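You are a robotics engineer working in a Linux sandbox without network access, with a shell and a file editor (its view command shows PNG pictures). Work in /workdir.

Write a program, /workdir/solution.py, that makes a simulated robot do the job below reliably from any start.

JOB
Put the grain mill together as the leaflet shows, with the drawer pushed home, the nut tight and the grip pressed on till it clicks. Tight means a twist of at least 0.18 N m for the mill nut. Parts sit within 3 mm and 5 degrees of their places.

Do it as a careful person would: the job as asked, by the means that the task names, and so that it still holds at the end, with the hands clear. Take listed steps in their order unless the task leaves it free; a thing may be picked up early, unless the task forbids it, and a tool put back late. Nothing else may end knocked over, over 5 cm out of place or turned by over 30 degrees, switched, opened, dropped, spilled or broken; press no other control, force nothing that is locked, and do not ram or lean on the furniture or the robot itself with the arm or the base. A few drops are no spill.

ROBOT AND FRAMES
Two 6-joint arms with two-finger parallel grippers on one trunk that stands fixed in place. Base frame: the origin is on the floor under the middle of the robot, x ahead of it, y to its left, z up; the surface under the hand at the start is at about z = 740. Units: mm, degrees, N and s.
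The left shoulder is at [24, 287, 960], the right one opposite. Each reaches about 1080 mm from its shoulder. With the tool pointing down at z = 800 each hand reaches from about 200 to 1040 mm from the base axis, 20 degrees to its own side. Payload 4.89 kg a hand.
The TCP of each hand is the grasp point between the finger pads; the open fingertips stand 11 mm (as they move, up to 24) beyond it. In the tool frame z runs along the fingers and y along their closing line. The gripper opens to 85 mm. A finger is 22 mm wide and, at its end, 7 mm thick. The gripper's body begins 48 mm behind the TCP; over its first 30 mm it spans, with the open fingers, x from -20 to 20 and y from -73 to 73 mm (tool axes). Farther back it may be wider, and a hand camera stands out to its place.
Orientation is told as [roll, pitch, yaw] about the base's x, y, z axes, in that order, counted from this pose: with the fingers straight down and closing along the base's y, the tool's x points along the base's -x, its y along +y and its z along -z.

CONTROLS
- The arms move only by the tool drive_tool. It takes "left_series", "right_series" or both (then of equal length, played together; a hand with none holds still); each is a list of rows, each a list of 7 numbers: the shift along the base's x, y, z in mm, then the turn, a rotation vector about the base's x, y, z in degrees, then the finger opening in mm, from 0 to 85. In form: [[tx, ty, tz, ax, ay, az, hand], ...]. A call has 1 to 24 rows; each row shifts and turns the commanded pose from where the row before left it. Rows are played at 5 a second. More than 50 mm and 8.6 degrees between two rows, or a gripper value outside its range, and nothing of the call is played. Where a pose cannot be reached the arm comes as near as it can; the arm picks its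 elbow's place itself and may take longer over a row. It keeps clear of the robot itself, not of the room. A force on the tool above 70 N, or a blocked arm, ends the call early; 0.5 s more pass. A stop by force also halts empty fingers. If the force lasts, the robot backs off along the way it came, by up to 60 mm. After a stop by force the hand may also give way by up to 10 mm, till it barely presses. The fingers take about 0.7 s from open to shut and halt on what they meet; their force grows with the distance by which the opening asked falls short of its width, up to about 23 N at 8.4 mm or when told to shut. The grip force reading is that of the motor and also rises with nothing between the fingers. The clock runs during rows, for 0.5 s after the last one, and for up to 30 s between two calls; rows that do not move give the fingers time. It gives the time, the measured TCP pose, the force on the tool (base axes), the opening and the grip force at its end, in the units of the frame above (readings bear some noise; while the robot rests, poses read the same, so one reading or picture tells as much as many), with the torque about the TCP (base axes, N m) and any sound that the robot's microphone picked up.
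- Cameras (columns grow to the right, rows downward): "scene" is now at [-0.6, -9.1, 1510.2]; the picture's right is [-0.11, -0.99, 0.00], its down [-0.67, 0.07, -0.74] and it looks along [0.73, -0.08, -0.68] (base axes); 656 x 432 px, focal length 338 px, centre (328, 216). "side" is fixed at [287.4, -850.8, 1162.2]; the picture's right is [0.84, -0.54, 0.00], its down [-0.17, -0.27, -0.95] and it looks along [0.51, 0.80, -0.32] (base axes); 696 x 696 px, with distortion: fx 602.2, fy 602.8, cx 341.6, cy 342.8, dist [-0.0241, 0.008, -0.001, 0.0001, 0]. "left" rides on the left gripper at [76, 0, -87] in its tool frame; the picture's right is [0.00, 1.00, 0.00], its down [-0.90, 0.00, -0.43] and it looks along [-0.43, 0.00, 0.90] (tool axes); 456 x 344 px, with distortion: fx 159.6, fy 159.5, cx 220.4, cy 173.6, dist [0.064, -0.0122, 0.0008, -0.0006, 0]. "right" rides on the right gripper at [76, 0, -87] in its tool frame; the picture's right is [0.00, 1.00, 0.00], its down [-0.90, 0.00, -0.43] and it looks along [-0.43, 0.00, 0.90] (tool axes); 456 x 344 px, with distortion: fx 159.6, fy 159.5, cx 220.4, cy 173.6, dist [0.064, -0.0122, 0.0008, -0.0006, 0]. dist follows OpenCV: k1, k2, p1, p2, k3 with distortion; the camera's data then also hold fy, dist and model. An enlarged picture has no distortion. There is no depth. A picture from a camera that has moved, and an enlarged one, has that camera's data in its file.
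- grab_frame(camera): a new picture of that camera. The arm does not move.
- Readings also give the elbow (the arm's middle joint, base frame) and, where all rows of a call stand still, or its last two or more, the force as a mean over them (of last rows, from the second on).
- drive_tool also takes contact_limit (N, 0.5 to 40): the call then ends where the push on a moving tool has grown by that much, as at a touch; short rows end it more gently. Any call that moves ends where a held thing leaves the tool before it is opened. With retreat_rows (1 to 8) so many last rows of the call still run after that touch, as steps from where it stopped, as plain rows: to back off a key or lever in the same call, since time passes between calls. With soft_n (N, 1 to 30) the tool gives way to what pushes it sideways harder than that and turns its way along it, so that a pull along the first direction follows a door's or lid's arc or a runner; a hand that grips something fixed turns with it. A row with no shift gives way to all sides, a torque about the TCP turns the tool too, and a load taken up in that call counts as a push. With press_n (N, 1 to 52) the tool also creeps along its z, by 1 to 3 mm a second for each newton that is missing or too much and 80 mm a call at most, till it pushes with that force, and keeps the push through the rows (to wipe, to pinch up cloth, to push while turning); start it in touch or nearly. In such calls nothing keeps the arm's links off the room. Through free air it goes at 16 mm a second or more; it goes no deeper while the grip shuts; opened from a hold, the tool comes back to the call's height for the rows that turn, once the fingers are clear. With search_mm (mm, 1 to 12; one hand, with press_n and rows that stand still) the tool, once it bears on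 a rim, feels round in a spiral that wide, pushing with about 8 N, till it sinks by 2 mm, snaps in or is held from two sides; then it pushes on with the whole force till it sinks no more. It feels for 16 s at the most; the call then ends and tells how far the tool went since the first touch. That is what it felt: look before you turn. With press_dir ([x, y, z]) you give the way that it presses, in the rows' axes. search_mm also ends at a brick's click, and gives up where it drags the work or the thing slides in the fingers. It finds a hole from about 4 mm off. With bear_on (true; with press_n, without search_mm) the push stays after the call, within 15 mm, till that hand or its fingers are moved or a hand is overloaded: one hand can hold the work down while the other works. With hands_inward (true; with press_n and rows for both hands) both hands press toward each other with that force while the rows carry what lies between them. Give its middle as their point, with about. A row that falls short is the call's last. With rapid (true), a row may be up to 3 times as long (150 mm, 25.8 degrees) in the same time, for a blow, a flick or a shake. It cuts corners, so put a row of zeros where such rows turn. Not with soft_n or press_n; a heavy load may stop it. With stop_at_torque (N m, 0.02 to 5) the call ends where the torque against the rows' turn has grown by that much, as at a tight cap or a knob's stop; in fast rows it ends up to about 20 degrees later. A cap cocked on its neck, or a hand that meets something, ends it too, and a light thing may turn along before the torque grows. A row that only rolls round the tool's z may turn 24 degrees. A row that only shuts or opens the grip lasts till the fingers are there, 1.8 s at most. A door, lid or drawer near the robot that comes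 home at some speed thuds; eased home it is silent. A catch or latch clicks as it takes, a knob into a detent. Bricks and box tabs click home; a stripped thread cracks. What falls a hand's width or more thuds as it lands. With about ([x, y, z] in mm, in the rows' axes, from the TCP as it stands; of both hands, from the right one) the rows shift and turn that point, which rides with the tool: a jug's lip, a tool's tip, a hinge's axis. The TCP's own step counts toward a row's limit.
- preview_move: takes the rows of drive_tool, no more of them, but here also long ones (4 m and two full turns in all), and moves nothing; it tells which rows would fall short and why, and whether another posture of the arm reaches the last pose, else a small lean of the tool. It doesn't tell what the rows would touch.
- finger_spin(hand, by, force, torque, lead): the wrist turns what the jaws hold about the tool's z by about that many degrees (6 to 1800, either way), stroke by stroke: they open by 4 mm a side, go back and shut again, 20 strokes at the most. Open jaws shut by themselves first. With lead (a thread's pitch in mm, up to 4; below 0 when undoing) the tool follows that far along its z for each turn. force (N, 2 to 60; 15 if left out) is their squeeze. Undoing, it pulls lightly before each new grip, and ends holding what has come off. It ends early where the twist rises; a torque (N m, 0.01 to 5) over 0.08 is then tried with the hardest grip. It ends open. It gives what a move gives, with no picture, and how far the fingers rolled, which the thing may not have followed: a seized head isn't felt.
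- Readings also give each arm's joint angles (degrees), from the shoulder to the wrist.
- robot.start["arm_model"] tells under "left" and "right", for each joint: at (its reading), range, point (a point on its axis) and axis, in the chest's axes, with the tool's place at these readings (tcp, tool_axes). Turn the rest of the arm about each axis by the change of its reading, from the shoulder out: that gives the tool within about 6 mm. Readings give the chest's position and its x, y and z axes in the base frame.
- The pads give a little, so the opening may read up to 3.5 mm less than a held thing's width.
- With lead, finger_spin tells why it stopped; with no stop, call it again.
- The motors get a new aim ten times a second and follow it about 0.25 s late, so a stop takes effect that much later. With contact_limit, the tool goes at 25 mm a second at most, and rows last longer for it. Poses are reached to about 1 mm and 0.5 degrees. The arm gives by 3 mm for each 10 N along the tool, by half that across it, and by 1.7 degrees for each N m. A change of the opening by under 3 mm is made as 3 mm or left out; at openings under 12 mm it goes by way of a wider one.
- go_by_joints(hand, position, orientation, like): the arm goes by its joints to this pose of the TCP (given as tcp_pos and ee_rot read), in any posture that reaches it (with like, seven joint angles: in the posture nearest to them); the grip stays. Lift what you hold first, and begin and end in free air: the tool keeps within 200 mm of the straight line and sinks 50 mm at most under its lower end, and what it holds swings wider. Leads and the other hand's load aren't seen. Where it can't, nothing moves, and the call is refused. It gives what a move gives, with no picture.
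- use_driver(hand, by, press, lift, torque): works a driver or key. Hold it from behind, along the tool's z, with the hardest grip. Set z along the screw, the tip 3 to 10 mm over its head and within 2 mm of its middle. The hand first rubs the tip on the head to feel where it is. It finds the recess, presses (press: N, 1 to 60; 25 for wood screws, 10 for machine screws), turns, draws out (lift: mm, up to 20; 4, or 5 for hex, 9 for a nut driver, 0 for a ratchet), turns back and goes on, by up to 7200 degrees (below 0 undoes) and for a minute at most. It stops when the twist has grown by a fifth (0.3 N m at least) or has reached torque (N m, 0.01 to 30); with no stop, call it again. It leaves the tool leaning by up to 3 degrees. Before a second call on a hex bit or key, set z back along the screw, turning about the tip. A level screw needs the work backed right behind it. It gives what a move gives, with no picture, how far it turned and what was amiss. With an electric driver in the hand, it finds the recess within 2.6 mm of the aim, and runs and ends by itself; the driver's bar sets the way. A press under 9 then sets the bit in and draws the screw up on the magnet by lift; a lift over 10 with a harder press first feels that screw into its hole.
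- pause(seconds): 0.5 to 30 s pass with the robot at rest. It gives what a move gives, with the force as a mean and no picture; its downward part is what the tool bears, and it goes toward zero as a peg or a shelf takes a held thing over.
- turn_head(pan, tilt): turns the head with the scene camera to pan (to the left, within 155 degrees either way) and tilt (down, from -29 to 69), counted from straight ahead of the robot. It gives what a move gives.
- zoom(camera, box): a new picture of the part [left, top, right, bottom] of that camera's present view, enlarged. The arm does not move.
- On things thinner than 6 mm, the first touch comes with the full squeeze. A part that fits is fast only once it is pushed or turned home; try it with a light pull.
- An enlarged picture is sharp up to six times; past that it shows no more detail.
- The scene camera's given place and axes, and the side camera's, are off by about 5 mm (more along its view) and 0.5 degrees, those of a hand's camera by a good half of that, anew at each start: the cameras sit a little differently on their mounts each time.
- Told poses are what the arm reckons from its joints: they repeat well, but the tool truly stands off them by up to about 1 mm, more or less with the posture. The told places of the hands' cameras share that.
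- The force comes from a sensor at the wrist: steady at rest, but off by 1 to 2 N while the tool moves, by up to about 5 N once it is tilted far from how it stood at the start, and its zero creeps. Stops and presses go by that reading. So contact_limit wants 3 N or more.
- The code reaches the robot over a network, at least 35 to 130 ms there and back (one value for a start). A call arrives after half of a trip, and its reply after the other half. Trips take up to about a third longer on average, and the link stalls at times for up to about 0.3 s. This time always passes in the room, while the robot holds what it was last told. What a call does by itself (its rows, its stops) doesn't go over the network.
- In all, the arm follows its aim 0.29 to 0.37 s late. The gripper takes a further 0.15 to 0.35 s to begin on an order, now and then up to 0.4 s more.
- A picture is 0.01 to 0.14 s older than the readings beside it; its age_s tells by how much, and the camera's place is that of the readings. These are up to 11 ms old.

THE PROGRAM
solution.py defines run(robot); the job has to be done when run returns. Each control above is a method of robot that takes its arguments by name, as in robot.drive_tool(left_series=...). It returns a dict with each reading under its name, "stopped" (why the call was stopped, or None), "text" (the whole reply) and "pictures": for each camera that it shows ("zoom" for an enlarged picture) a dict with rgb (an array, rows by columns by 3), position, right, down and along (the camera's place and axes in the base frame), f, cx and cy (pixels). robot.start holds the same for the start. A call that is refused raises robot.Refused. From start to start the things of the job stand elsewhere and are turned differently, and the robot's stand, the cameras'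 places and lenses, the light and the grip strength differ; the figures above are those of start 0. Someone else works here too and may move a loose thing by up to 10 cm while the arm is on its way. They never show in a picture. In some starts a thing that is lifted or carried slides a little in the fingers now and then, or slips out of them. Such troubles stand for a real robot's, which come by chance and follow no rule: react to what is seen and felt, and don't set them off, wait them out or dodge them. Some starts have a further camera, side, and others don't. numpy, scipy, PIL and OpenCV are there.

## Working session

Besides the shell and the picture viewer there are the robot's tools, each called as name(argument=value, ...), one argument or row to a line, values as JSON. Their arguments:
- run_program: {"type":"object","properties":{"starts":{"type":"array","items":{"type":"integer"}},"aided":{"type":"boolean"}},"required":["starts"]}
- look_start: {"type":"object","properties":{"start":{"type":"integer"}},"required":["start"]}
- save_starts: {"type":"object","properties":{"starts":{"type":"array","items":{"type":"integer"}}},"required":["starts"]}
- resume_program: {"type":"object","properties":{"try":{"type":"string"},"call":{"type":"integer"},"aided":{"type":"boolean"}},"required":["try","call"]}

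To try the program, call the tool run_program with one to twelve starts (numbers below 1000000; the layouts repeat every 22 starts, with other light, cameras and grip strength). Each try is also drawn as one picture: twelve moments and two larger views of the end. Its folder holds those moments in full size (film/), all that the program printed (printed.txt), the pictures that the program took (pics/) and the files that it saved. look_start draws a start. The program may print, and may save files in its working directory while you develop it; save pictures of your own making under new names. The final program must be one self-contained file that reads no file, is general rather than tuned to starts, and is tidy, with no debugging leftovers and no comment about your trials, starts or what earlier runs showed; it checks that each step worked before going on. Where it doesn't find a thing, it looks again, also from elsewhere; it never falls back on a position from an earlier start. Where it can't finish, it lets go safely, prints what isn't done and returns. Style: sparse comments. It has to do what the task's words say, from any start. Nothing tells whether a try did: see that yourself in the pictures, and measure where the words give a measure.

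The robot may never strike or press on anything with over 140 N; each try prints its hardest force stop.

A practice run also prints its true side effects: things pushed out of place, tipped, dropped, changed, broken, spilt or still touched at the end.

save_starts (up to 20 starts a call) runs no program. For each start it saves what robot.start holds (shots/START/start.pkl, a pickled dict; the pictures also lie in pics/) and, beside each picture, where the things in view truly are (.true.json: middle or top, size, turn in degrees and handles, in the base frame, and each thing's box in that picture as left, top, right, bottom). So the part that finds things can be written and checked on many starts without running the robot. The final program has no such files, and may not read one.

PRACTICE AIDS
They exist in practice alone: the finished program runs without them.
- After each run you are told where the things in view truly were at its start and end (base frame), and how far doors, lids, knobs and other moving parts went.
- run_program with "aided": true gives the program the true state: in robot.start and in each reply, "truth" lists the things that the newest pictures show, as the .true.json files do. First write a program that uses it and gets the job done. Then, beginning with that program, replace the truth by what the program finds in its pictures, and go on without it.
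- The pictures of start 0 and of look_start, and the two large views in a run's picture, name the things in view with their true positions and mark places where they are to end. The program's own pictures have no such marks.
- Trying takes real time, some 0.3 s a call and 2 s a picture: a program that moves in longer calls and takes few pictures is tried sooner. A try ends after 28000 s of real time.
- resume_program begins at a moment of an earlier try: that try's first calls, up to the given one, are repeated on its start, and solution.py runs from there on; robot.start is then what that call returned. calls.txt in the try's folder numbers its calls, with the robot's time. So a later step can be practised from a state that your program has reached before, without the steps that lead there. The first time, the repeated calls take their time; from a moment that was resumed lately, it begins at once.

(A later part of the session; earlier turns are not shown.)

View /workdir/pics/scenes0.png

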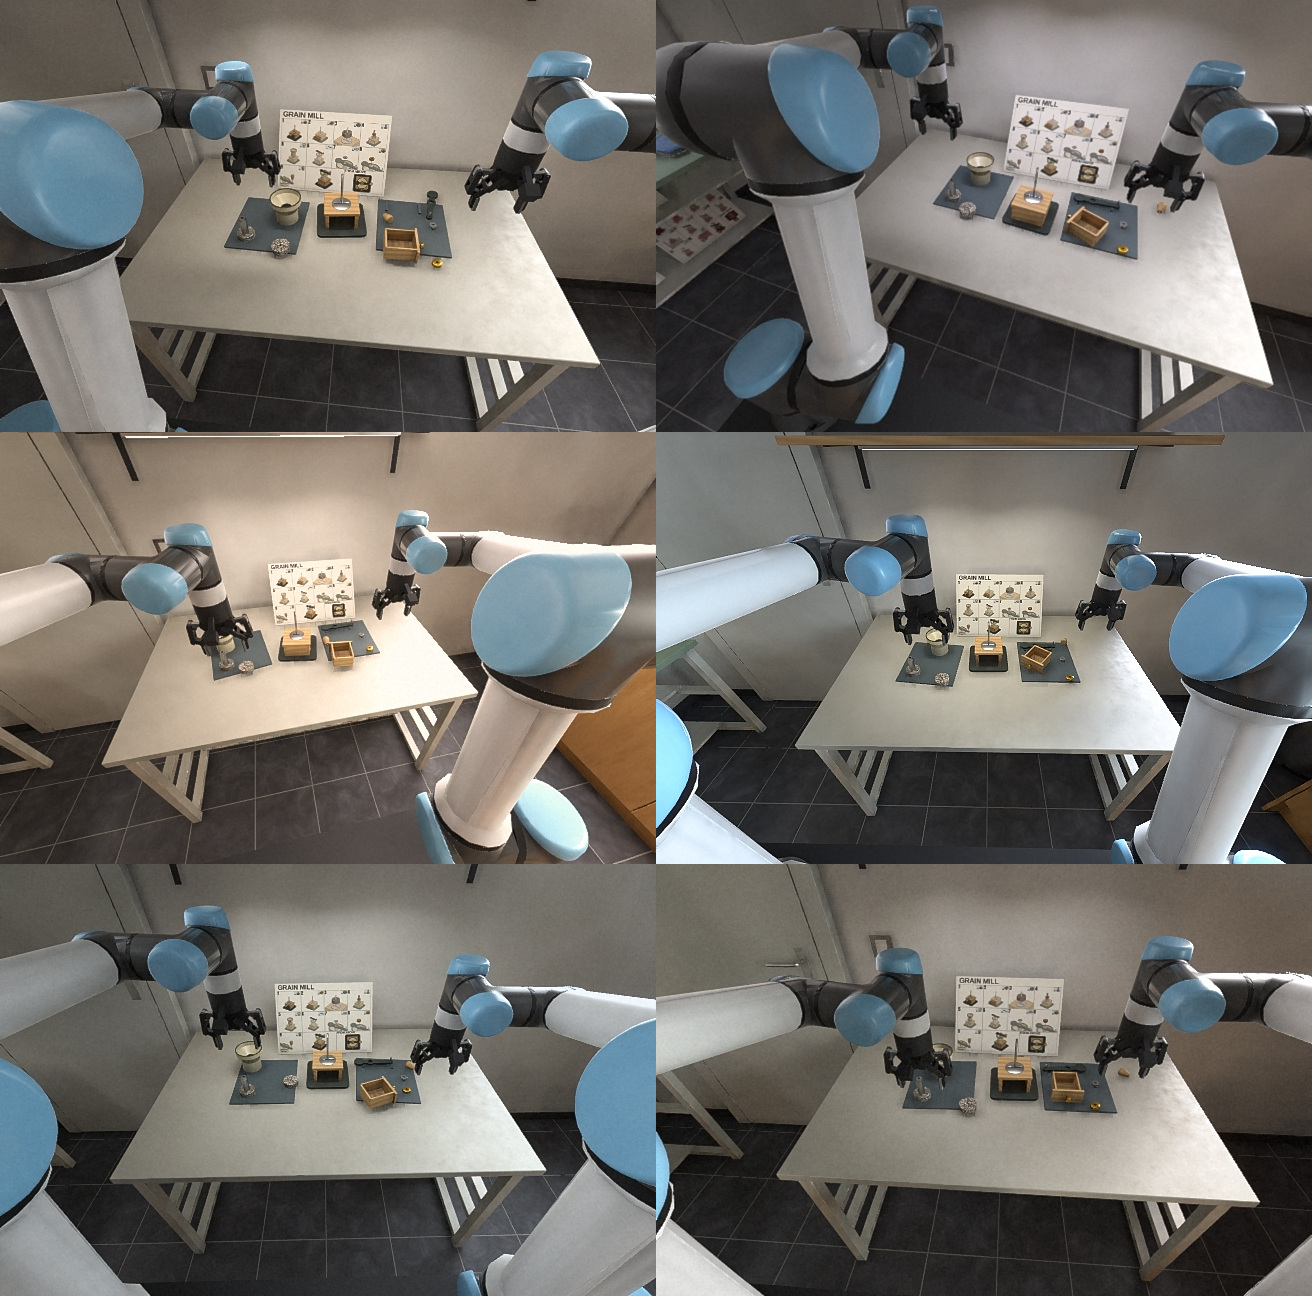

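View /workdir/pics/scenes1.png

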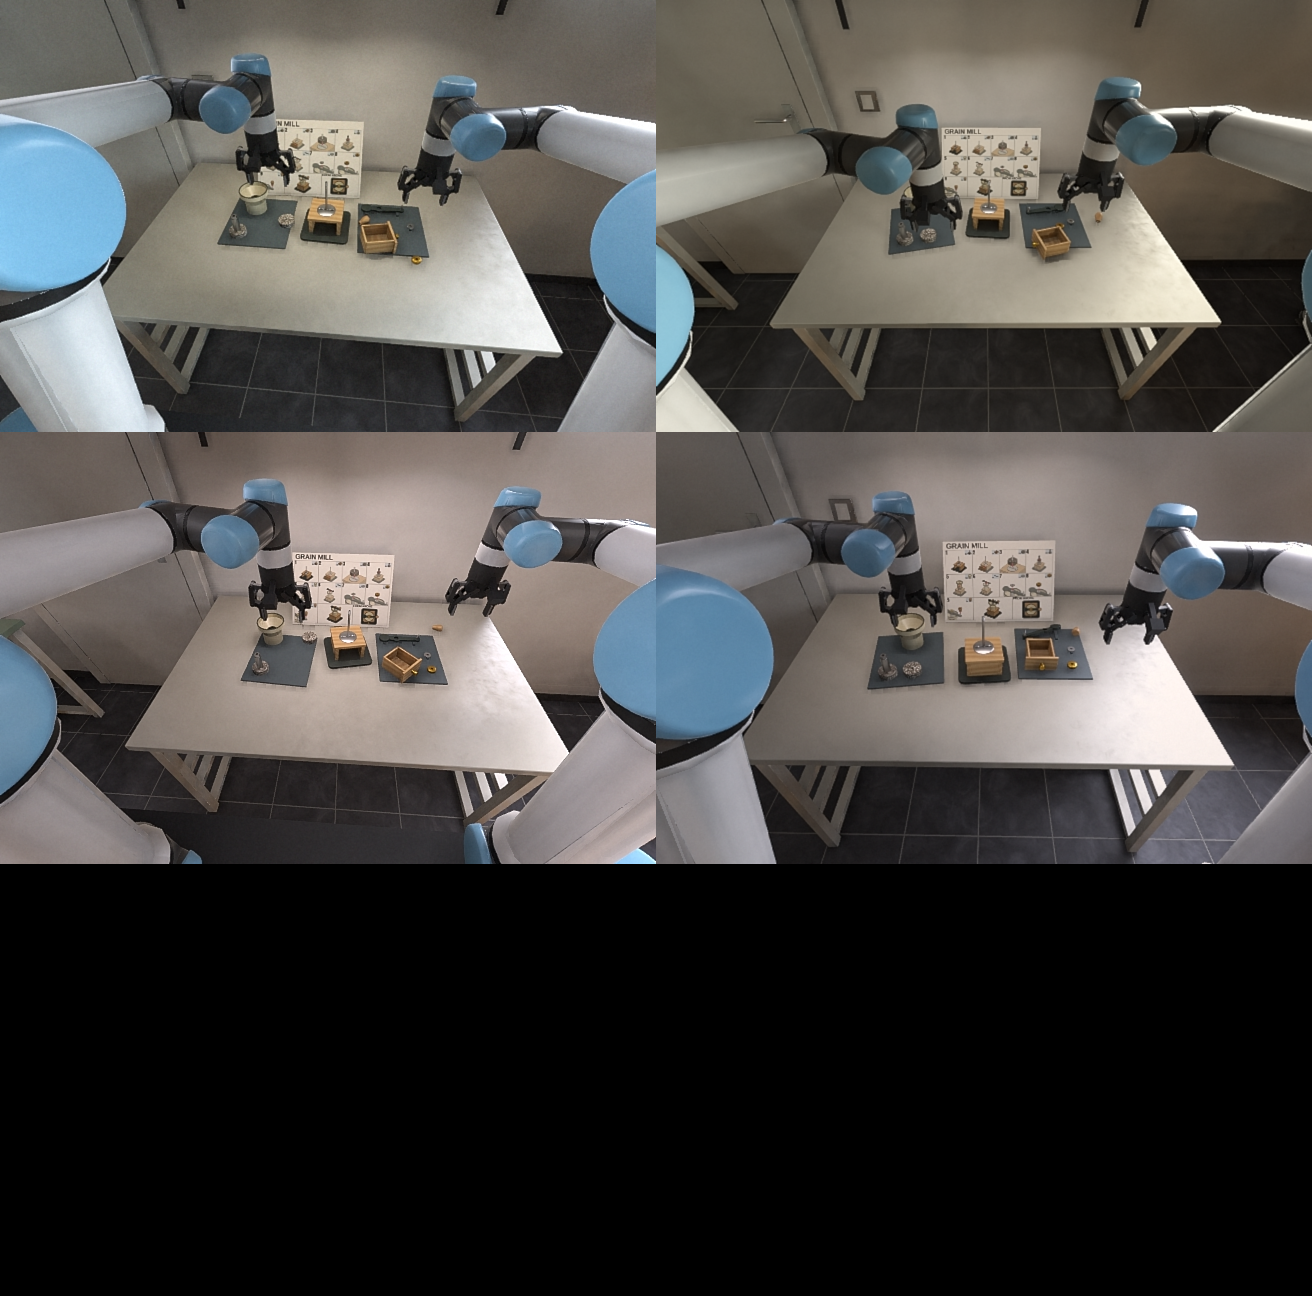

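```bash
cd /workdir; cat > lib0.py <<'EOF'
import numpy as np, time
from scipy.spatial.transform import Rotation as Rot
R0=np.diag([-1.,1,-1])
def rz(a): return Rot.from_euler('z',a,degrees=True).as_matrix()
def ry(a): return Rot.from_euler('y',a,degrees=True).as_matrix()
def rx(a): return Rot.from_euler('x',a,degrees=True).as_matrix()
def R_of(rpy): return Rot.from_euler('xyz',rpy,degrees=True).as_matrix()@R0
def tool(az,tilt,spin=0): return rz(az)@ry(-tilt)@rz(spin)@R0
class Bot:
    def __init__(s,robot):
        s.r=robot; s.last=robot.start; s.open={'left':85,'right':85}
    def pose(s,h): return np.array(s.last[h+'_tcp_pos'],float),R_of(s.last[h+'_ee_rot'])
    def take(s,r):
        if 'left_tcp_pos' in r: s.last=r
        return r
    def rows(s,h,p,R,w,step=45,rstep=8):
        p0,Ra=s.pose(h); d=np.array(p,float)-p0; rv=Rot.from_matrix(R@Ra.T).as_rotvec(degrees=True)
        n=int(max(1,np.ceil(np.linalg.norm(d)/step),np.ceil(np.linalg.norm(rv)/rstep)))
        return [[*map(float,d/n),*map(float,rv/n),float(w)]]*n
    def go(s,h,p,R=None,w=None,step=45,rstep=8,**k):
        if R is None: R=s.pose(h)[1]
        if w is None: w=s.open[h]
        s.open[h]=w
        rows=s.rows(h,p,R,w,step,rstep)
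        for i in range(0,len(rows),24):
            r=s.take(s.r.drive_tool(**{h+'_series':rows[i:i+24]},**k))
            if r['stopped']: break
        s.say(h,r,p); return r
    def say(s,h,r,p=None):
        print('t',r['time_s'],h,None if p is None else np.round(p,1),'->',r[h+'_tcp_pos'],r[h+'_ee_rot'],'F',r[h+'_force'],'M',r[h+'_moment'],'w',r[h+'_grip_width'],r[h+'_grip_force'],'q',r[h+'_joint angles'],r['stopped'],[k for k in r if not k.startswith(('left_','right_','chest','head','time_s','text','stopped','pictures','truth'))])
    def grip(s,h,w):
        s.open[h]=w
        r=s.take(s.r.drive_tool(**{h+'_series':[[0,0,0,0,0,0,w]]*3})); s.say(h,r); return r
    def zoom_at(s,h,P,rad):
        p,R=s.pose(h); c=p+R@np.array([76,0,-87.]); 
        Rc=R@np.array([[0,1,0],[-.9,0,-.43],[-.43,0,.9]]).T
        q=Rc.T@(np.array(P)-c); u=220.4+159.6*q[0]/q[2]; v=173.6+159.6*q[1]/q[2]; a=159.6*rad/q[2]
        box=[max(0,u-a*456/344),max(0,v-a),min(456,u+a*456/344),min(344,v+a)]
        return s.r.zoom(camera=h,box=[float(b) for b in box])
EOF
cat > solution.py <<'EOF'
import sys,os; sys.path.insert(0,'/workdir')
from lib0 import *
def run(robot):
    print(os.getcwd())
    b=Bot(robot); T={t['name']:t for t in robot.start['truth']}
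    t0=time.time()
    r=b.go('right',[600,-300,1050],tool(0,0)); print(r['text']); print(list(r['pictures']),time.time()-t0)
    r=robot.preview_move(right_series=[[500,0,0,0,0,0,85]]); print(r)
    H=np.array(T['mill housing']['centre'])
    b.go('right',[H[0]-40,H[1],1000],tool(20,15))
    r=b.zoom_at('right',[H[0],H[1],830],100); print({k:v for k,v in r['pictures']['zoom'].items() if k!='rgb'}, r['pictures']['zoom']['rgb'].shape)
    r=robot.grab_frame(camera='right'); print(r['text'],{k:v for k,v in r['pictures']['right'].items() if k!='rgb'})
    b.go('right',[H[0]-100,H[1],950],tool(0,15))
    b.go('right',[H[0]-100,H[1],850],tool(0,30),w=40)
    b.zoom_at('right',[H[0],H[1],790],100)
    robot.zoom(camera='side',box=[200,100,500,400])
    b.go('right',[H[0]-100,H[1],900],tool(0,60),w=40)
    robot.zoom(camera='side',box=[150,100,450,400])
    b.go('right',[H[0],H[1],880],tool(0,60),w=40,contact_limit=10)
    robot.zoom(camera='side',box=[200,150,450,400])
    b.grip('right',0)
    b.go('right',[H[0]-120,H[1],880],step=10)
    b.go('right',[H[0]-120,H[1],900],step=5)
    b.say('right',robot.pause(seconds=1))
    b.go('right',[H[0]-120,H[1],880],step=5)
    b.grip('right',40)
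    b.go('right',[H[0]-200,H[1],950])
EOF
```

```text
(no output)
```

run_program(
  starts=[0],
  aided=true,
)

```text
start 0: the program ran to its end; ended at 28 s after 20 calls; force stops 0; side effects: none; picture: runs/003_start0/film.png
truly, at the start (base frame, mm): mill housing middle [833.0, -61.0, 841.0], turned -92.0 degrees; bed stone middle [682.0, 168.0, 758.0], turned 96.0 degrees; runner stone middle [703.0, 250.0, 790.0], turned -82.0 degrees; hopper middle [836.0, 285.0, 795.0], turned 40.0 degrees; crank middle [890.0, -283.0, 771.0], turned -90.0 degrees; thrust washer middle [805.0, -380.0, 758.0], turned -90.0 degrees; flour drawer middle [727.0, -252.0, 774.0], turned 91.0 degrees; crank grip middle [962.0, -406.0, 753.0], turned -11.0 degrees; mill nut middle [665.0, -374.0, 749.0], turned 105.0 degrees; stone board middle [786.0, 201.0, 744.0], turned -82.0 degrees
truly, at the end (base frame, mm): mill housing middle [773.0, -61.0, 841.0], turned -88.0 degrees; bed stone middle [682.0, 168.0, 758.0], turned 96.0 degrees; runner stone middle [703.0, 250.0, 790.0], turned -82.0 degrees; hopper middle [836.0, 285.0, 795.0], turned 40.0 degrees; crank middle [890.0, -283.0, 771.0], turned -90.0 degrees; thrust washer middle [805.0, -380.0, 758.0], turned -90.0 degrees; flour drawer middle [727.0, -252.0, 774.0], turned 91.0 degrees; crank grip middle [962.0, -406.0, 753.0], turned -11.0 degrees; mill nut middle [665.0, -374.0, 749.0], turned 105.0 degrees; crank board middle [805.0, -310.0, 748.0], turned -90.0 degrees; stone board middle [786.0, 201.0, 744.0], turned -82.0 degrees; mill leaflet middle [1071.0, -84.0, 873.0], turned -95.0 degrees
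50.4] [0.2, -15.4, 0.0] F [0.2, -0.6, -0.5] M [0.11, 0.02, 0.0] w 85.2 0.1 q [19.5, 33.8, 0.0, 79.5, 127.9, 94.9, 18.8] None ["right joints allow a turn about the tool's z of"]
t 7.8 right [733. -61. 850.] -> [732.5, -61.1, 850.1] [-0.3, -30.0, 0.3] F [0.2, -0.3, 0.1] M [0.08, 0.06, 0.02] w 40.0 0.0 q [21.4, 40.2, 0.0, 93.7, 162.1, 100.7, 18.5] None ["right joints allow a turn about the tool's z of"]
t 9.7 right [733. -61. 900.] -> [733.4, -61.4, 899.2] [0.5, -59.9, -0.4] F [-0.2, 0.2, -1.8] M [0.0, -0.22, -0.05] w 40.0 0.0 q [24.4, 44.7, 0.0, 101.6, 203.8, 110.8, 13.0] None ["right joints allow a turn about the tool's z of"]
t 14.7 right [833. -61. 880.] -> [832.3, -60.4, 880.2] [0.5, -60.0, -0.4] F [-0.2, 0.5, -1.7] M [-0.02, -0.21, -0.09] w 40.0 0.1 q [21.0, 53.8, 0.0, 85.0, 197.1, 107.9, 11.0] None ["right joints allow a turn about the tool's z of"]
t 16.8 right None -> [832.3, -60.6, 880.2] [0.3, -60.0, -0.2] F [0.1, 0.0, -1.7] M [-0.09, -0.2, -0.15] w 7.8 23.1 q [21.0, 53.8, 0.0, 84.9, 197.1, 108.0, 11.0] None ["right joints allow a turn about the tool's z of"]
t 19.8 right [713. -61. 880.] -> [718.5, -60.4, 880.4] [0.5, -60.0, -0.3] F [0.3, 0.4, -1.3] M [0.0, -0.14, -0.06] w 0.0 18.1 q [25.1, 46.1, 0.0, 103.5, 207.1, 111.4, 13.3] stopped in row 12 (right hand): the held thing left the tool; the commanded pose is now the measured one ["right joints allow a turn about the tool's z of"]
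t 21.6 right [713. -61. 900.] -> [712.6, -61.0, 899.9] [0.4, -60.0, -0.3] F [-0.3, 0.5, -2.1] M [-0.01, -0.25, -0.08] w 0.0 18.2 q [25.4, 43.4, 0.0, 104.5, 205.4, 111.6, 13.5] None ["right joints allow a turn about the tool's z of"]
t 23.2 right None -> [712.6, -61.0, 900.0] [0.5, -60.0, -0.4] F [-0.5, 0.3, -2.5] M [0.01, -0.31, -0.06] w 0.0 17.7 q [25.4, 43.4, 0.0, 104.5, 205.4, 111.6, 13.5] None []
t 24.8 right [713. -61. 880.] -> [712.7, -60.9, 880.7] [0.5, -60.0, -0.4] F [-0.1, 0.5, -1.2] M [-0.02, -0.16, -0.11] w 0.0 18.2 q [25.4, 45.7, 0.0, 104.3, 207.5, 111.6, 13.5] None ["right joints allow a turn about the tool's z of"]
t 26.8 right None -> [712.7, -60.9, 880.6] [0.5, -60.0, -0.4] F [0.0, 0.8, -1.4] M [-0.04, -0.18, -0.14] w 40.0 0.0 q [25.4, 45.7, 0.0, 104.3, 207.5, 111.6, 13.5] None ["right joints allow a turn about the tool's z of"]
t 28.2 right [633. -61. 950.] -> [634.1, -61.3, 949.4] [0.5, -60.1, -0.4] F [0.8, 0.4, -2.3] M [0.0, -0.2, -0.09] w 40.0 0.1 q [29.3, 32.6, 0.0, 115.2, 204.4, 114.9, 15.8] None ["right joints allow a turn about the tool's z of"]
```

```bash
cd /workdir; head -45 runs/003_start0/printed.txt | cut -c1-900; ls runs/003_start0/pics | grep png | tr '\n' ' '; cat runs/003_start0/calls.txt | tr '\n' ';'
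```

```text
/workdir/runs/003_start0
t 1.6 right [ 600 -300 1050] -> [599.6, -299.7, 1049.5] [-0.1, 0.1, 0.1] F [0.1, -0.4, -0.5] M [0.05, 0.0, 0.01] w 85.2 0.1 q [-1.4, 7.4, 0.0, 95.8, 103.1, 90.1, -1.5] None ["right joints allow a turn about the tool's z of"]
time_s: 1.6
left_tcp_pos: [539.4, 152.6, 1079.8]
left_ee_rot: [0.0, 0.0, 0.0]
left_force: [0.5, -0.2, -0.2]
left_moment: [0.03, 0.09, -0.01]
left_grip_width: 85.2
left_grip_force: 0.0
left_joint angles: [15.1, 6.1, 0.0, 92.8, 98.9, 90.0, 15.0]
left_elbow: [102.1, 402.0, 1383.1]
right_tcp_pos: [599.6, -299.7, 1049.5]
right_ee_rot: [-0.1, 0.1, 0.1]
right_force: [0.1, -0.4, -0.5]
right_moment: [0.05, 0.0, 0.01]
right_grip_width: 85.2
right_grip_force: 0.1
right_joint angles: [-1.4, 7.4, 0.0, 95.8, 103.1, 90.1, -1.5]
right_elbow: [115.1, -414.2, 1381.0]
right joints allow a turn about the tool's z of: [170.0, -170.0]
chest position: [0.1, -0.2, 959.9]
chest axes: [[1.0, 0.0001, -0.0001], [-0.0001, 1.0, 0.0], [0.0001, 0.0, 1.0]]
head pan, tilt: [-6.1, 42.5]
[] 0.4803497791290283
{'stopped': None, 'text': 'right hand would fall short: row 1 (row 1: joint 3 at its end (1 is at the shoulder); short by 189.0 mm and 0.0 degrees; no clear posture reaches the last pose from here)', 'right hand would fall short': 'row 1 (row 1: joint 3 at its end (1 is at the shoulder); short by 189.0 mm and 0.0 degrees; no clear posture reaches the last pose from here)', 'truth': [{'name': 'mill housing', 'centre': [833.0, -61.0, 841.0], 'size': [170.0, 170.0, 203.0], 'yaw': -92.0, 'tilt': 0, 'foot_top_z': [740.0, 943.0]}, {'name': 'bed stone', 'centre': [682.0, 168.0, 758.0], 'size': [58.0, 58.0, 20.0], 'yaw': 96.0, 'tilt': 0, 'foot_top_z': [748.0, 768.0]}, {'name': 'runner stone', 'centre': [703.0, 250.0, 790.0], 'size': [58.0, 58.0, 83.0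], 'yaw': -82.0, 'tilt': 0, 'foot_top_z': [748.0, 831.0]}, {'name': 'hopper', 'centre': [836.0, 285.0, 795.0], 'size': [106.0, 106.0, 94.0], 'yaw': 
t 4.0 right [ 793.  -61. 1000.] -> [792.7, -61.4, 999.8] [0.0, -14.7, 19.8] F [0.2, -0.1, 0.0] M [0.02, 0.0, -0.01] w 85.2 0.0 q [16.3, 38.3, 0.0, 64.3, 117.2, 89.1, -3.4] None ["right joints allow a turn about the tool's z of"]
{'position': array([ 701.4,  -94.1, 1063.6]), 'right': array([-3.400e-01,  9.404e-01,  9.000e-04]), 'down': array([0.7166, 0.2586, 0.6478]), 'along': array([ 0.6088,  0.2209, -0.7619]), 'f': 463.1, 'cx': 250.0, 'cy': 257.7, 'age_s': 0.049} (347, 456, 3)
taken {'position': array([ 701.4,  -94.1, 1063.6]), 'right': array([-0.3401,  0.9404,  0.0013]), 'down': array([0.7161, 0.2582, 0.6484]), 'along': array([ 0.6094,  0.2214, -0.7613]), 'f': 159.6, 'cx': 220.4, 'cy': 173.6, 'fy': 159.5, 'dist': array([ 0.064 , -0.0122,  0.0008, -0.0006,  0.    ]), 'model': 'radial', 'age_s': 0.035}
t 5.7 right [733. -61. 950.] -> [733.5, -61.7, 950.4] [0.2, -15.4, 0.0] F [0.2, -0.6, -0.5] M [0.11, 0.02, 0.0] w 85.2 0.1 q [19.5, 33.8, 0.0, 79.5, 127.9, 94.9, 18.8] None ["right joints allow a turn about the tool's z of"]
t 7.8 right [733. -61. 850.] -> [732.5, -61.1, 850.1] [-0.3, -30.0, 0.3] F [0.2, -0.3, 0.1] M [0.08, 0.06, 0.02] w 40.0 0.0 q [21.4, 40.2, 0.0, 93.7, 162.1, 100.7, 18.5] None ["right joints allow a turn about the tool's z of"]
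t 9.7 right [733. -61. 900.] -> [733.4, -61.4, 899.2] [0.5, -59.9, -0.4] F [-0.2, 0.2, -1.8] M [0.0, -0.22, -0.05] w 40.0 0.0 q [24.4, 44.7, 0.0, 101.6, 203.8, 110.8, 13.0] None ["right joints allow a turn about the tool's z of"]
t 14.7 right [833. -61. 880.] -> [832.3, -60.4, 880.2] [0.5, -60.0, -0.4] F [-0.2, 0.5, -1.7] M [-0.02, -0.21, -0.09] w 40.0 0.1 q [21.0, 53.8, 0.0, 85.0, 197.1, 107.9, 11.0] None ["right joints allow a turn about the tool's z of"]
t 16.8 right None -> [832.3, -60.6, 880.2] [0.3, -60.0, -0.2] F [0.1, 0.0, -1.7] M [-0.09, -0.2, -0.15] w 7.8 23.1 q [21.0, 53.8, 0.0, 84.9, 197.1, 108.0, 11.0] None ["right joints allow a turn about the tool's z of"]
t 19.8 right [713. -61. 880.] -> [718.5, -60.4, 880.4] [0.5, -60.0, -0.3] F [0.3, 0.4, -1.3] M [0.0, -0.14, -0.06] w 0.0 18.1 q [25.1, 46.1, 0.0, 103.5, 207.1, 111.4, 13.3] stopped in row 12 (right hand): the held thing left the tool; the commanded pose is now the measured one ["right joints allow a turn about the tool's z of"]
t 21.6 right [713. -61. 900.] -> [712.6, -61.0, 899.9] [0.4, -60.0, -0.3] F [-0.3, 0.5, -2.1] M [-0.01, -0.25, -0.08] w 0.0 18.2 q [25.4, 43.4, 0.0, 104.5, 205.4, 111.6, 13.5] None ["right joints allow a turn about the tool's z of"]
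t 23.2 right None -> [712.6, -61.0, 900.0] [0.5, -60.0, -0.4] F [-0.5, 0.3, -2.5] M [0.01, -0.31, -0.06] w 0.0 17.7 q [25.4, 43.4, 0.0, 104.5, 205.4, 111.6, 13.5] None []
t 24.8 right [713. -61. 880.] -> [712.7, -60.9, 880.7] [0.5, -60.0, -0.4] F [-0.1, 0.5, -1.2] M [-0.02, -0.16, -0.11] w 0.0 18.2 q [25.4, 45.7, 0.0, 104.3, 207.5, 111.6, 13.5] None ["right joints allow a turn about the tool's z of"]
t 26.8 right None -> [712.7, -60.9, 880.6] [0.5, -60.0, -0.4] F [0.0, 0.8, -1.4] M [-0.04, -0.18, -0.14] w 40.0 0.0 q [25.4, 45.7, 0.0, 104.3, 207.5, 111.6, 13.5] None ["right joints allow a turn about the tool's z of"]
t 28.2 right [633. -61. 950.] -> [634.1, -61.3, 949.4] [0.5, -60.1, -0.4] F [0.8, 0.4, -2.3] M [0.0, -0.2, -0.09] w 40.0 0.1 q [29.3, 32.6, 0.0, 115.2, 204.4, 114.9, 15.8] None ["right joints allow a turn about the tool's z of"]
000_left.png 000_right.png 000_scene.png 000_side.png 004_zoom.png 005_right.png 009_zoom.png 010_zoom.png 012_zoom.png 015_zoom.png 1 1.6 s drive_tool;2 1.7 s preview_move;3 4.0 s drive_tool;4 4.1 s zoom;5 4.2 s grab_frame;6 5.7 s drive_tool;7 7.8 s drive_tool;8 7.9 s zoom;9 8.0 s zoom;10 9.7 s drive_tool;11 9.8 s zoom;12 14.7 s drive_tool;13 14.8 s zoom;14 16.8 s drive_tool;15 19.8 s drive_tool;16 21.6 s drive_tool;17 23.2 s pause;18 24.8 s drive_tool;19 26.8 s drive_tool;20 28.2 s drive_tool;
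```

View /workdir/runs/003_start0/film.png

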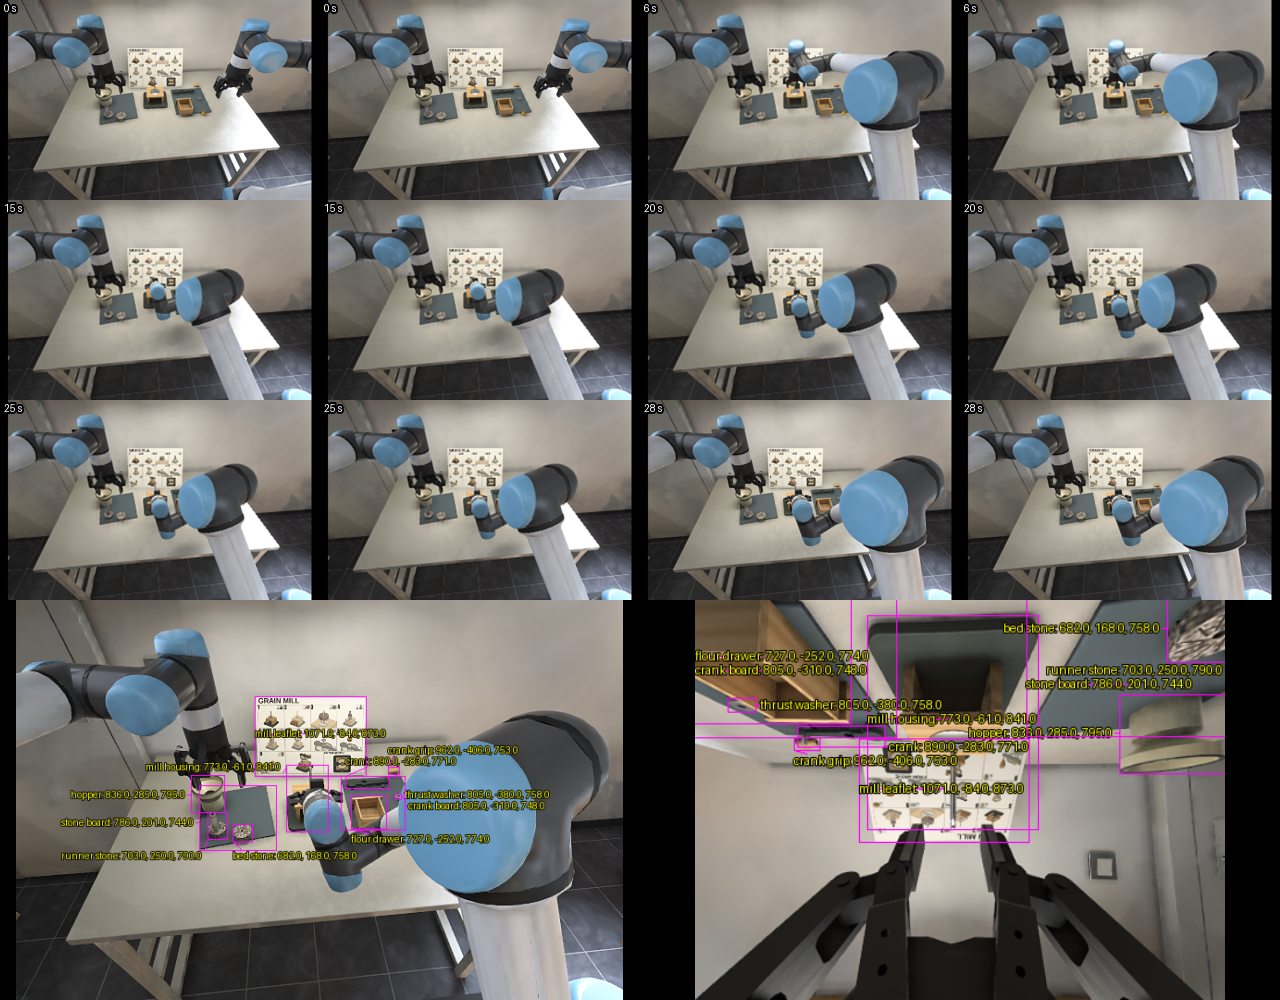

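```bash
cd /workdir; cat > mont.py <<'EOF'
import sys
from PIL import Image, ImageDraw
def mont(files,out,cols=3,w=456,labels=None):
    ims=[Image.open(f).convert('RGB') if isinstance(f,str) else Image.fromarray(f) for f in files]
    ims=[im.resize((w,int(im.size[1]*w/im.size[0])),Image.LANCZOS) for im in ims]
    rows=[ims[i:i+cols] for i in range(0,len(ims),cols)]
    H=sum(max(im.size[1] for im in r) for r in rows)
    M=Image.new('RGB',(w*min(cols,len(ims)),H)); y=0;k=0
    d=ImageDraw.Draw(M)
    for r in rows:
        for i,im in enumerate(r):
            M.paste(im,(i*w,y)); f=files[k]
            d.text((i*w+2,y+2),labels[k] if labels else (f.split('/')[-1][:-4] if isinstance(f,str) else str(k)),fill=(255,255,0)); k+=1
        y+=max(im.size[1] for im in r)
    M.save(out)
if __name__=='__main__':
    mont(sys.argv[4:],sys.argv[1],int(sys.argv[2]),int(sys.argv[3]))
EOF
P=runs/003_start0/pics; python3 mont.py pics/m.png 3 456 $P/004_zoom.png $P/005_right.png $P/009_zoom.png $P/010_zoom.png $P/012_zoom.png $P/015_zoom.png; cat $P/004_zoom.json $P/005_right.json
```

```text
{"position": [701.4, -94.1, 1063.6], "right": [-0.34, 0.9404, 0.0009], "down": [0.7166, 0.2586, 0.6478], "along": [0.6088, 0.2209, -0.7619], "f": 463.1, "cx": 250.0, "cy": 257.7, "age_s": 0.049}{"position": [701.4, -94.1, 1063.6], "right": [-0.3401, 0.9404, 0.0013], "down": [0.7161, 0.2582, 0.6484], "along": [0.6094, 0.2214, -0.7613], "f": 159.6, "cx": 220.4, "cy": 173.6, "fy": 159.5, "dist": [0.064, -0.0122, 0.0008, -0.0006, 0], "model": "radial", "age_s": 0.035}
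```

View /workdir/pics/m.png

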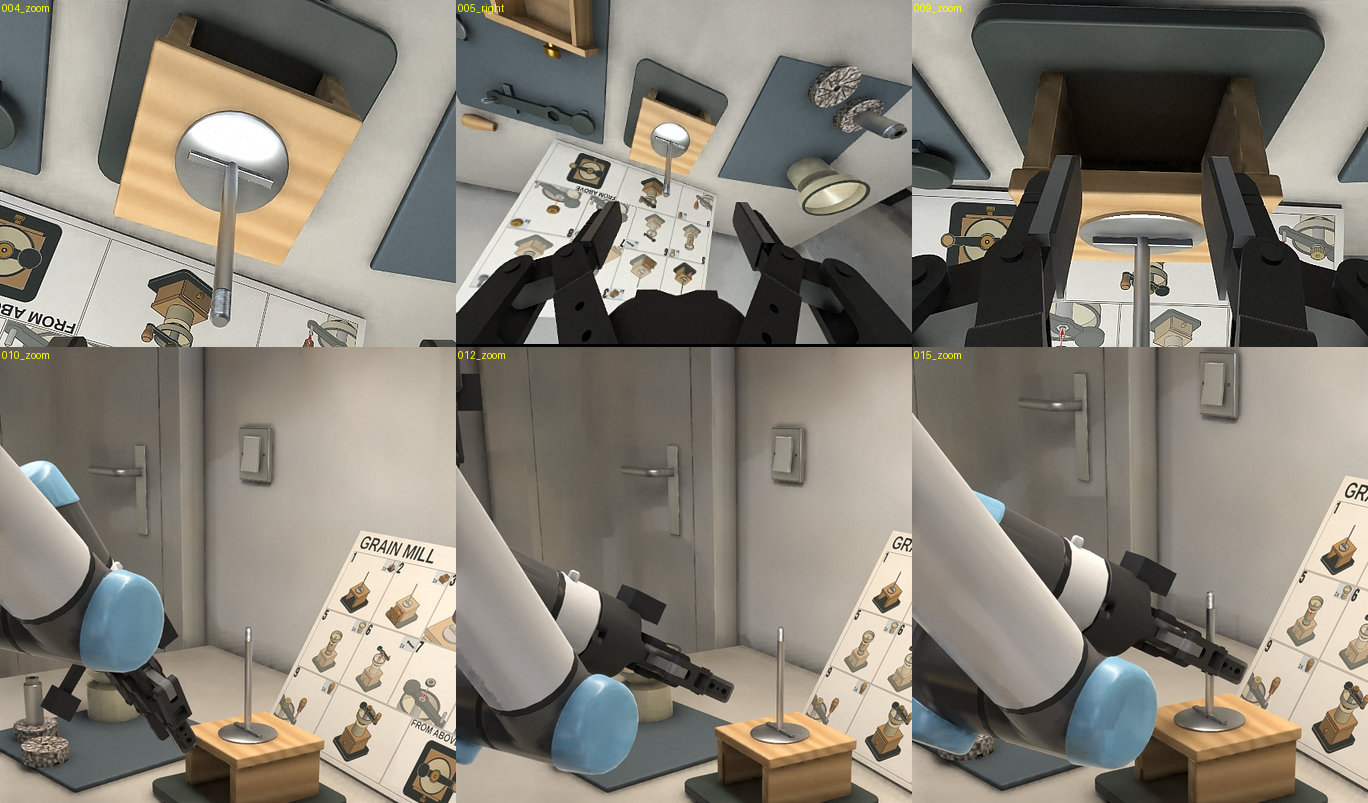

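```bash
cd /workdir; cat >> lib0.py <<'EOF'
CAM_P=np.array([76,0,-87.]); _a=np.radians(25.5)
CAM_R=np.array([[0,1,0],[-np.cos(_a),0,-np.sin(_a)],[-np.sin(_a),0,np.cos(_a)]]).T
def look_pose(P,R,dist,off=(0,0)):
    d=CAM_R@np.array([np.tan(np.radians(off[0])),np.tan(np.radians(off[1])),1]); d/=np.linalg.norm(d)
    return np.array(P,float)-R@(CAM_P+d*dist)
def proj(pic,P):
    q=np.array([pic['right'],pic['down'],pic['along']])@(np.array(P,float)-pic['position'])
    return pic['cx']+pic['f']*q[0]/q[2],pic['cy']+pic['f']*q[1]/q[2],q[2]
def zoom_fixed(robot,name,P,rad):
    pic=robot.start['pictures'][name]; u,v,z=proj(pic,P); a=pic['f']*rad/z
    return robot.zoom(camera=name,box=[float(x) for x in(max(0,u-a),max(0,v-a),u+a,v+a)])
EOF
cat > solution.py <<'EOF'
import sys,os,pickle; sys.path.insert(0,'/workdir')
from lib0 import *
def run(robot):
    b=Bot(robot); T={t['name']:np.array(t['centre']) for t in robot.start['truth']}
    log=[]
    def keep(tag,h,r):
        log.append(dict(tag=tag,hand=h,pose=b.pose(h),w=b.last[h+'_grip_width'],q=b.last[h+'_joint angles'],pic=list(r['pictures'].values())[0]))
    t0=time.time()
    for n,rad in (('mill housing',120),('bed stone',100),('hopper',100),('crank',100),('flour drawer',90),('crank grip',80),('mill nut',60)):
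        keep('side '+n,'right',zoom_fixed(robot,'side',T[n],rad))
    P=np.array([560,-420,1040.])
    for spin,w in ((-32,85),(58,85),(58,40),(58,0)):
        b.go('right',P,tool(0,0,spin),w=w); b.grip('right',w)
        keep('gripper','right',zoom_fixed(robot,'side',P+[0,0,70],125))
    b.grip('right',85)
    def shot(h,n,P,R,dist,rad,off=(0,0)):
        p=look_pose(P,R,dist,off); cur=b.pose(h)[0]
        if np.linalg.norm(cur[:2]-p[:2])>60:
            b.go(h,[cur[0],cur[1],max(cur[2],990)]); b.go(h,[p[0],p[1],max(p[2],990)],R)
        b.go(h,p,R); keep(n,h,b.zoom_at(h,P,rad))
    shot('right','nut',T['mill nut'],tool(0,-25.5),190,36)
    shot('right','nut',T['mill nut'],tool(0,25),190,36)
    shot('right','washer',T['thrust washer'],tool(0,0),200,36,(0,-25))
    shot('right','washer',T['thrust washer'],tool(60,25),200,36)
    shot('right','drawer',T['flour drawer'],tool(0,0),260,80,(0,-25))
    shot('right','drawer',T['flour drawer'],tool(90,25),260,80)
    shot('right','drawer',T['flour drawer'],tool(0,25),260,80)
    shot('right','crank',T['crank'],tool(0,25,150),230,80)
    shot('right','crank',T['crank'],tool(0,20),230,70)
    shot('right','grip',T['crank grip'],tool(0,20),230,40)
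    shot('right','grip',T['crank grip'],tool(0,30,150),230,40)
    H=T['mill housing']
    shot('right','housing',[H[0],H[1],820],tool(20,15,140),290,100)
    shot('right','housing',[H[0],H[1],820],tool(20,0,90),300,100)
    shot('right','housing',[H[0],H[1],820],tool(0,30,0),330,120)
    shot('right','housing',[H[0],H[1],790],tool(0,35,0),270,70)
    b.go('right',[600,-420,1050],tool(0,0))
    shot('left','bed',T['bed stone'],tool(0,0),200,38,(0,-25))
    shot('left','bed',T['bed stone'],tool(-30,30),200,38)
    shot('left','runner',T['runner stone'],tool(0,0),240,45,(0,-25))
    shot('left','runner',T['runner stone'],tool(-30,30),240,55)
    shot('left','hopper',T['hopper'],tool(0,25,150),280,70)
    shot('left','hopper',T['hopper'],tool(0,30),280,70)
    shot('left','housing',[H[0],H[1],820],tool(-60,25,0),330,120)
    pickle.dump(log,open('log.pkl','wb')); print(time.time()-t0)
EOF
```

```text
(no output)
```

run_program(
  starts=[0],
  aided=true,
)

```text
start 0: the program ran to its end; ended at 136 s after 101 calls; force stops 0; side effects: none; picture: runs/004_start0/film.png
truly, at the start (base frame, mm): mill housing middle [833.0, -61.0, 841.0], turned -92.0 degrees; bed stone middle [682.0, 168.0, 758.0], turned 96.0 degrees; runner stone middle [703.0, 250.0, 790.0], turned -82.0 degrees; hopper middle [836.0, 285.0, 795.0], turned 40.0 degrees; crank middle [890.0, -283.0, 771.0], turned -90.0 degrees; thrust washer middle [805.0, -380.0, 758.0], turned -90.0 degrees; flour drawer middle [727.0, -252.0, 774.0], turned 91.0 degrees; crank grip middle [962.0, -406.0, 753.0], turned -11.0 degrees; mill nut middle [665.0, -374.0, 749.0], turned 105.0 degrees; stone board middle [786.0, 201.0, 744.0], turned -82.0 degrees
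truly, at the end (base frame, mm): mill housing middle [833.0, -61.0, 841.0], turned -92.0 degrees; bed stone middle [682.0, 168.0, 758.0], turned 96.0 degrees; runner stone middle [703.0, 250.0, 790.0], turned -82.0 degrees; hopper middle [836.0, 285.0, 795.0], turned 40.0 degrees; crank middle [890.0, -283.0, 771.0], turned -90.0 degrees; thrust washer middle [805.0, -380.0, 758.0], turned -90.0 degrees; flour drawer middle [727.0, -252.0, 774.0], turned 91.0 degrees; crank grip middle [962.0, -406.0, 753.0], turned -11.0 degrees; mill nut middle [665.0, -374.0, 749.0], turned 105.0 degrees; stone board middle [786.0, 201.0, 744.0], turned -82.0 degrees; mill leaflet middle [1071.0, -84.0, 873.0], turned -95.0 degrees; crank board middle [805.0, -310.0, 748.0], turned -90.0 degrees
truly, parts that move: light switch rocker turns from -7 (shut) to 7 (open) degrees: -7 at the start, -7 to -7 on the way, -7 at the end
 -29.9, -30.4] F [2.2, 0.1, -1.0] M [-0.06, 0.21, -0.08] w 85.2 0.0 q [-8.5, 4.6, 0.0, 120.3, 149.2, 71.9, -35.0] None ["left joints allow a turn about the tool's z of"]
t 115.7 left [626.4 294.2 888.6] -> [626.3, 294.8, 888.1] [-0.2, -29.9, -29.9] F [2.2, 0.6, 0.0] M [-0.07, 0.27, -0.09] w 85.2 0.0 q [-8.7, 16.0, 0.0, 126.5, 166.5, 71.7, -34.8] None ["left joints allow a turn about the tool's z of"]
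t 117.3 left [626.3 294.8 990. ] -> [626.5, 294.5, 989.9] [-0.2, -29.8, -29.8] F [1.8, -0.1, -1.6] M [-0.06, 0.15, -0.05] w 85.2 0.1 q [-8.7, 4.6, 0.0, 120.3, 149.0, 71.7, -34.7] None ["left joints allow a turn about the tool's z of"]
t 122.7 left [800.9 262.7 990. ] -> [800.9, 262.0, 990.0] [-13.3, 21.2, 147.5] F [0.7, -0.1, -0.3] M [-0.01, 0.12, 0.0] w 85.2 0.1 q [2.2, 28.0, 0.0, 87.3, 140.2, 91.2, 152.0] None ["left joints allow a turn about the tool's z of"]
t 123.7 left [800.9 262.7 961.5] -> [801.4, 262.9, 961.8] [-13.3, 21.2, 147.4] F [1.6, 0.3, -0.2] M [-0.07, 0.22, 0.01] w 85.2 0.0 q [2.2, 29.8, 0.0, 89.2, 143.8, 91.2, 151.9] None ["left joints allow a turn about the tool's z of"]
t 124.8 left [801.4 262.9 990. ] -> [801.3, 262.8, 989.9] [-13.4, 21.3, 147.4] F [1.5, 0.1, -0.6] M [-0.02, 0.17, 0.0] w 85.2 0.0 q [2.2, 28.0, 0.0, 87.3, 140.2, 91.2, 151.8] None ["left joints allow a turn about the tool's z of"]
t 129.4 left [714.6 285.  990. ] -> [713.8, 285.8, 989.9] [0.2, -29.8, 0.0] F [1.5, 0.1, -0.8] M [-0.02, 0.16, 0.0] w 85.2 0.0 q [0.1, 16.5, 0.0, 107.1, 153.4, 90.3, 0.1] None ["left joints allow a turn about the tool's z of"]
t 130.7 left [714.6 285.  916.2] -> [714.7, 284.7, 916.2] [0.2, -30.2, 0.1] F [1.1, 0.3, -0.4] M [-0.06, 0.16, 0.0] w 85.2 0.0 q [0.2, 23.3, 0.0, 111.3, 164.8, 90.3, 0.3] None ["left joints allow a turn about the tool's z of"]
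t 132.0 left [714.7 284.7 990. ] -> [714.6, 284.6, 989.7] [0.1, -30.2, 0.1] F [1.1, -0.4, -0.1] M [0.03, 0.18, 0.03] w 85.2 0.0 q [0.2, 16.6, 0.0, 107.2, 154.0, 90.3, 0.3] None ["left joints allow a turn about the tool's z of"]
t 134.4 left [758.5  68.  990. ] -> [758.9, 67.6, 989.8] [-0.2, -24.6, -59.9] F [1.5, -0.1, -0.6] M [-0.01, 0.15, -0.06] w 85.2 0.0 q [11.2, 32.0, 0.0, 78.8, 127.5, 71.6, -46.0] None ["left joints allow a turn about the tool's z of"]
t 135.4 left [758.5  68.  983.2] -> [758.6, 68.4, 983.6] [0.3, -25.0, -60.1] F [1.7, 0.6, -0.3] M [-0.1, 0.22, -0.07] w 85.2 0.0 q [11.1, 32.1, 0.0, 79.8, 129.2, 71.6, -46.1] None ["left joints allow a turn about the tool's z of"]
47.213441371917725
```

```bash
cd /workdir; D=$(ls -d runs/* | tail -1); grep -v "None \[" $D/printed.txt | cut -c1-400; python3 - <<EOF
import pickle,sys
from mont import mont
L=pickle.load(open('$D/log.pkl','rb'))
mont([l['pic']['rgb'] for l in L[7:11]],'pics/m.png',2,696,[f"{i} {l['tag']}" for i,l in enumerate(L)][7:11])
mont([l['pic']['rgb'] for l in L[11:23]],'pics/m1.png',3,456,[f"{i} {l['tag']}" for i,l in enumerate(L)][11:23])
mont([l['pic']['rgb'] for l in L[23:]],'pics/m2.png',3,456,[f"{i} {l['tag']}" for i,l in enumerate(L)][23:])
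EOF
```

```text
47.213441371917725
```

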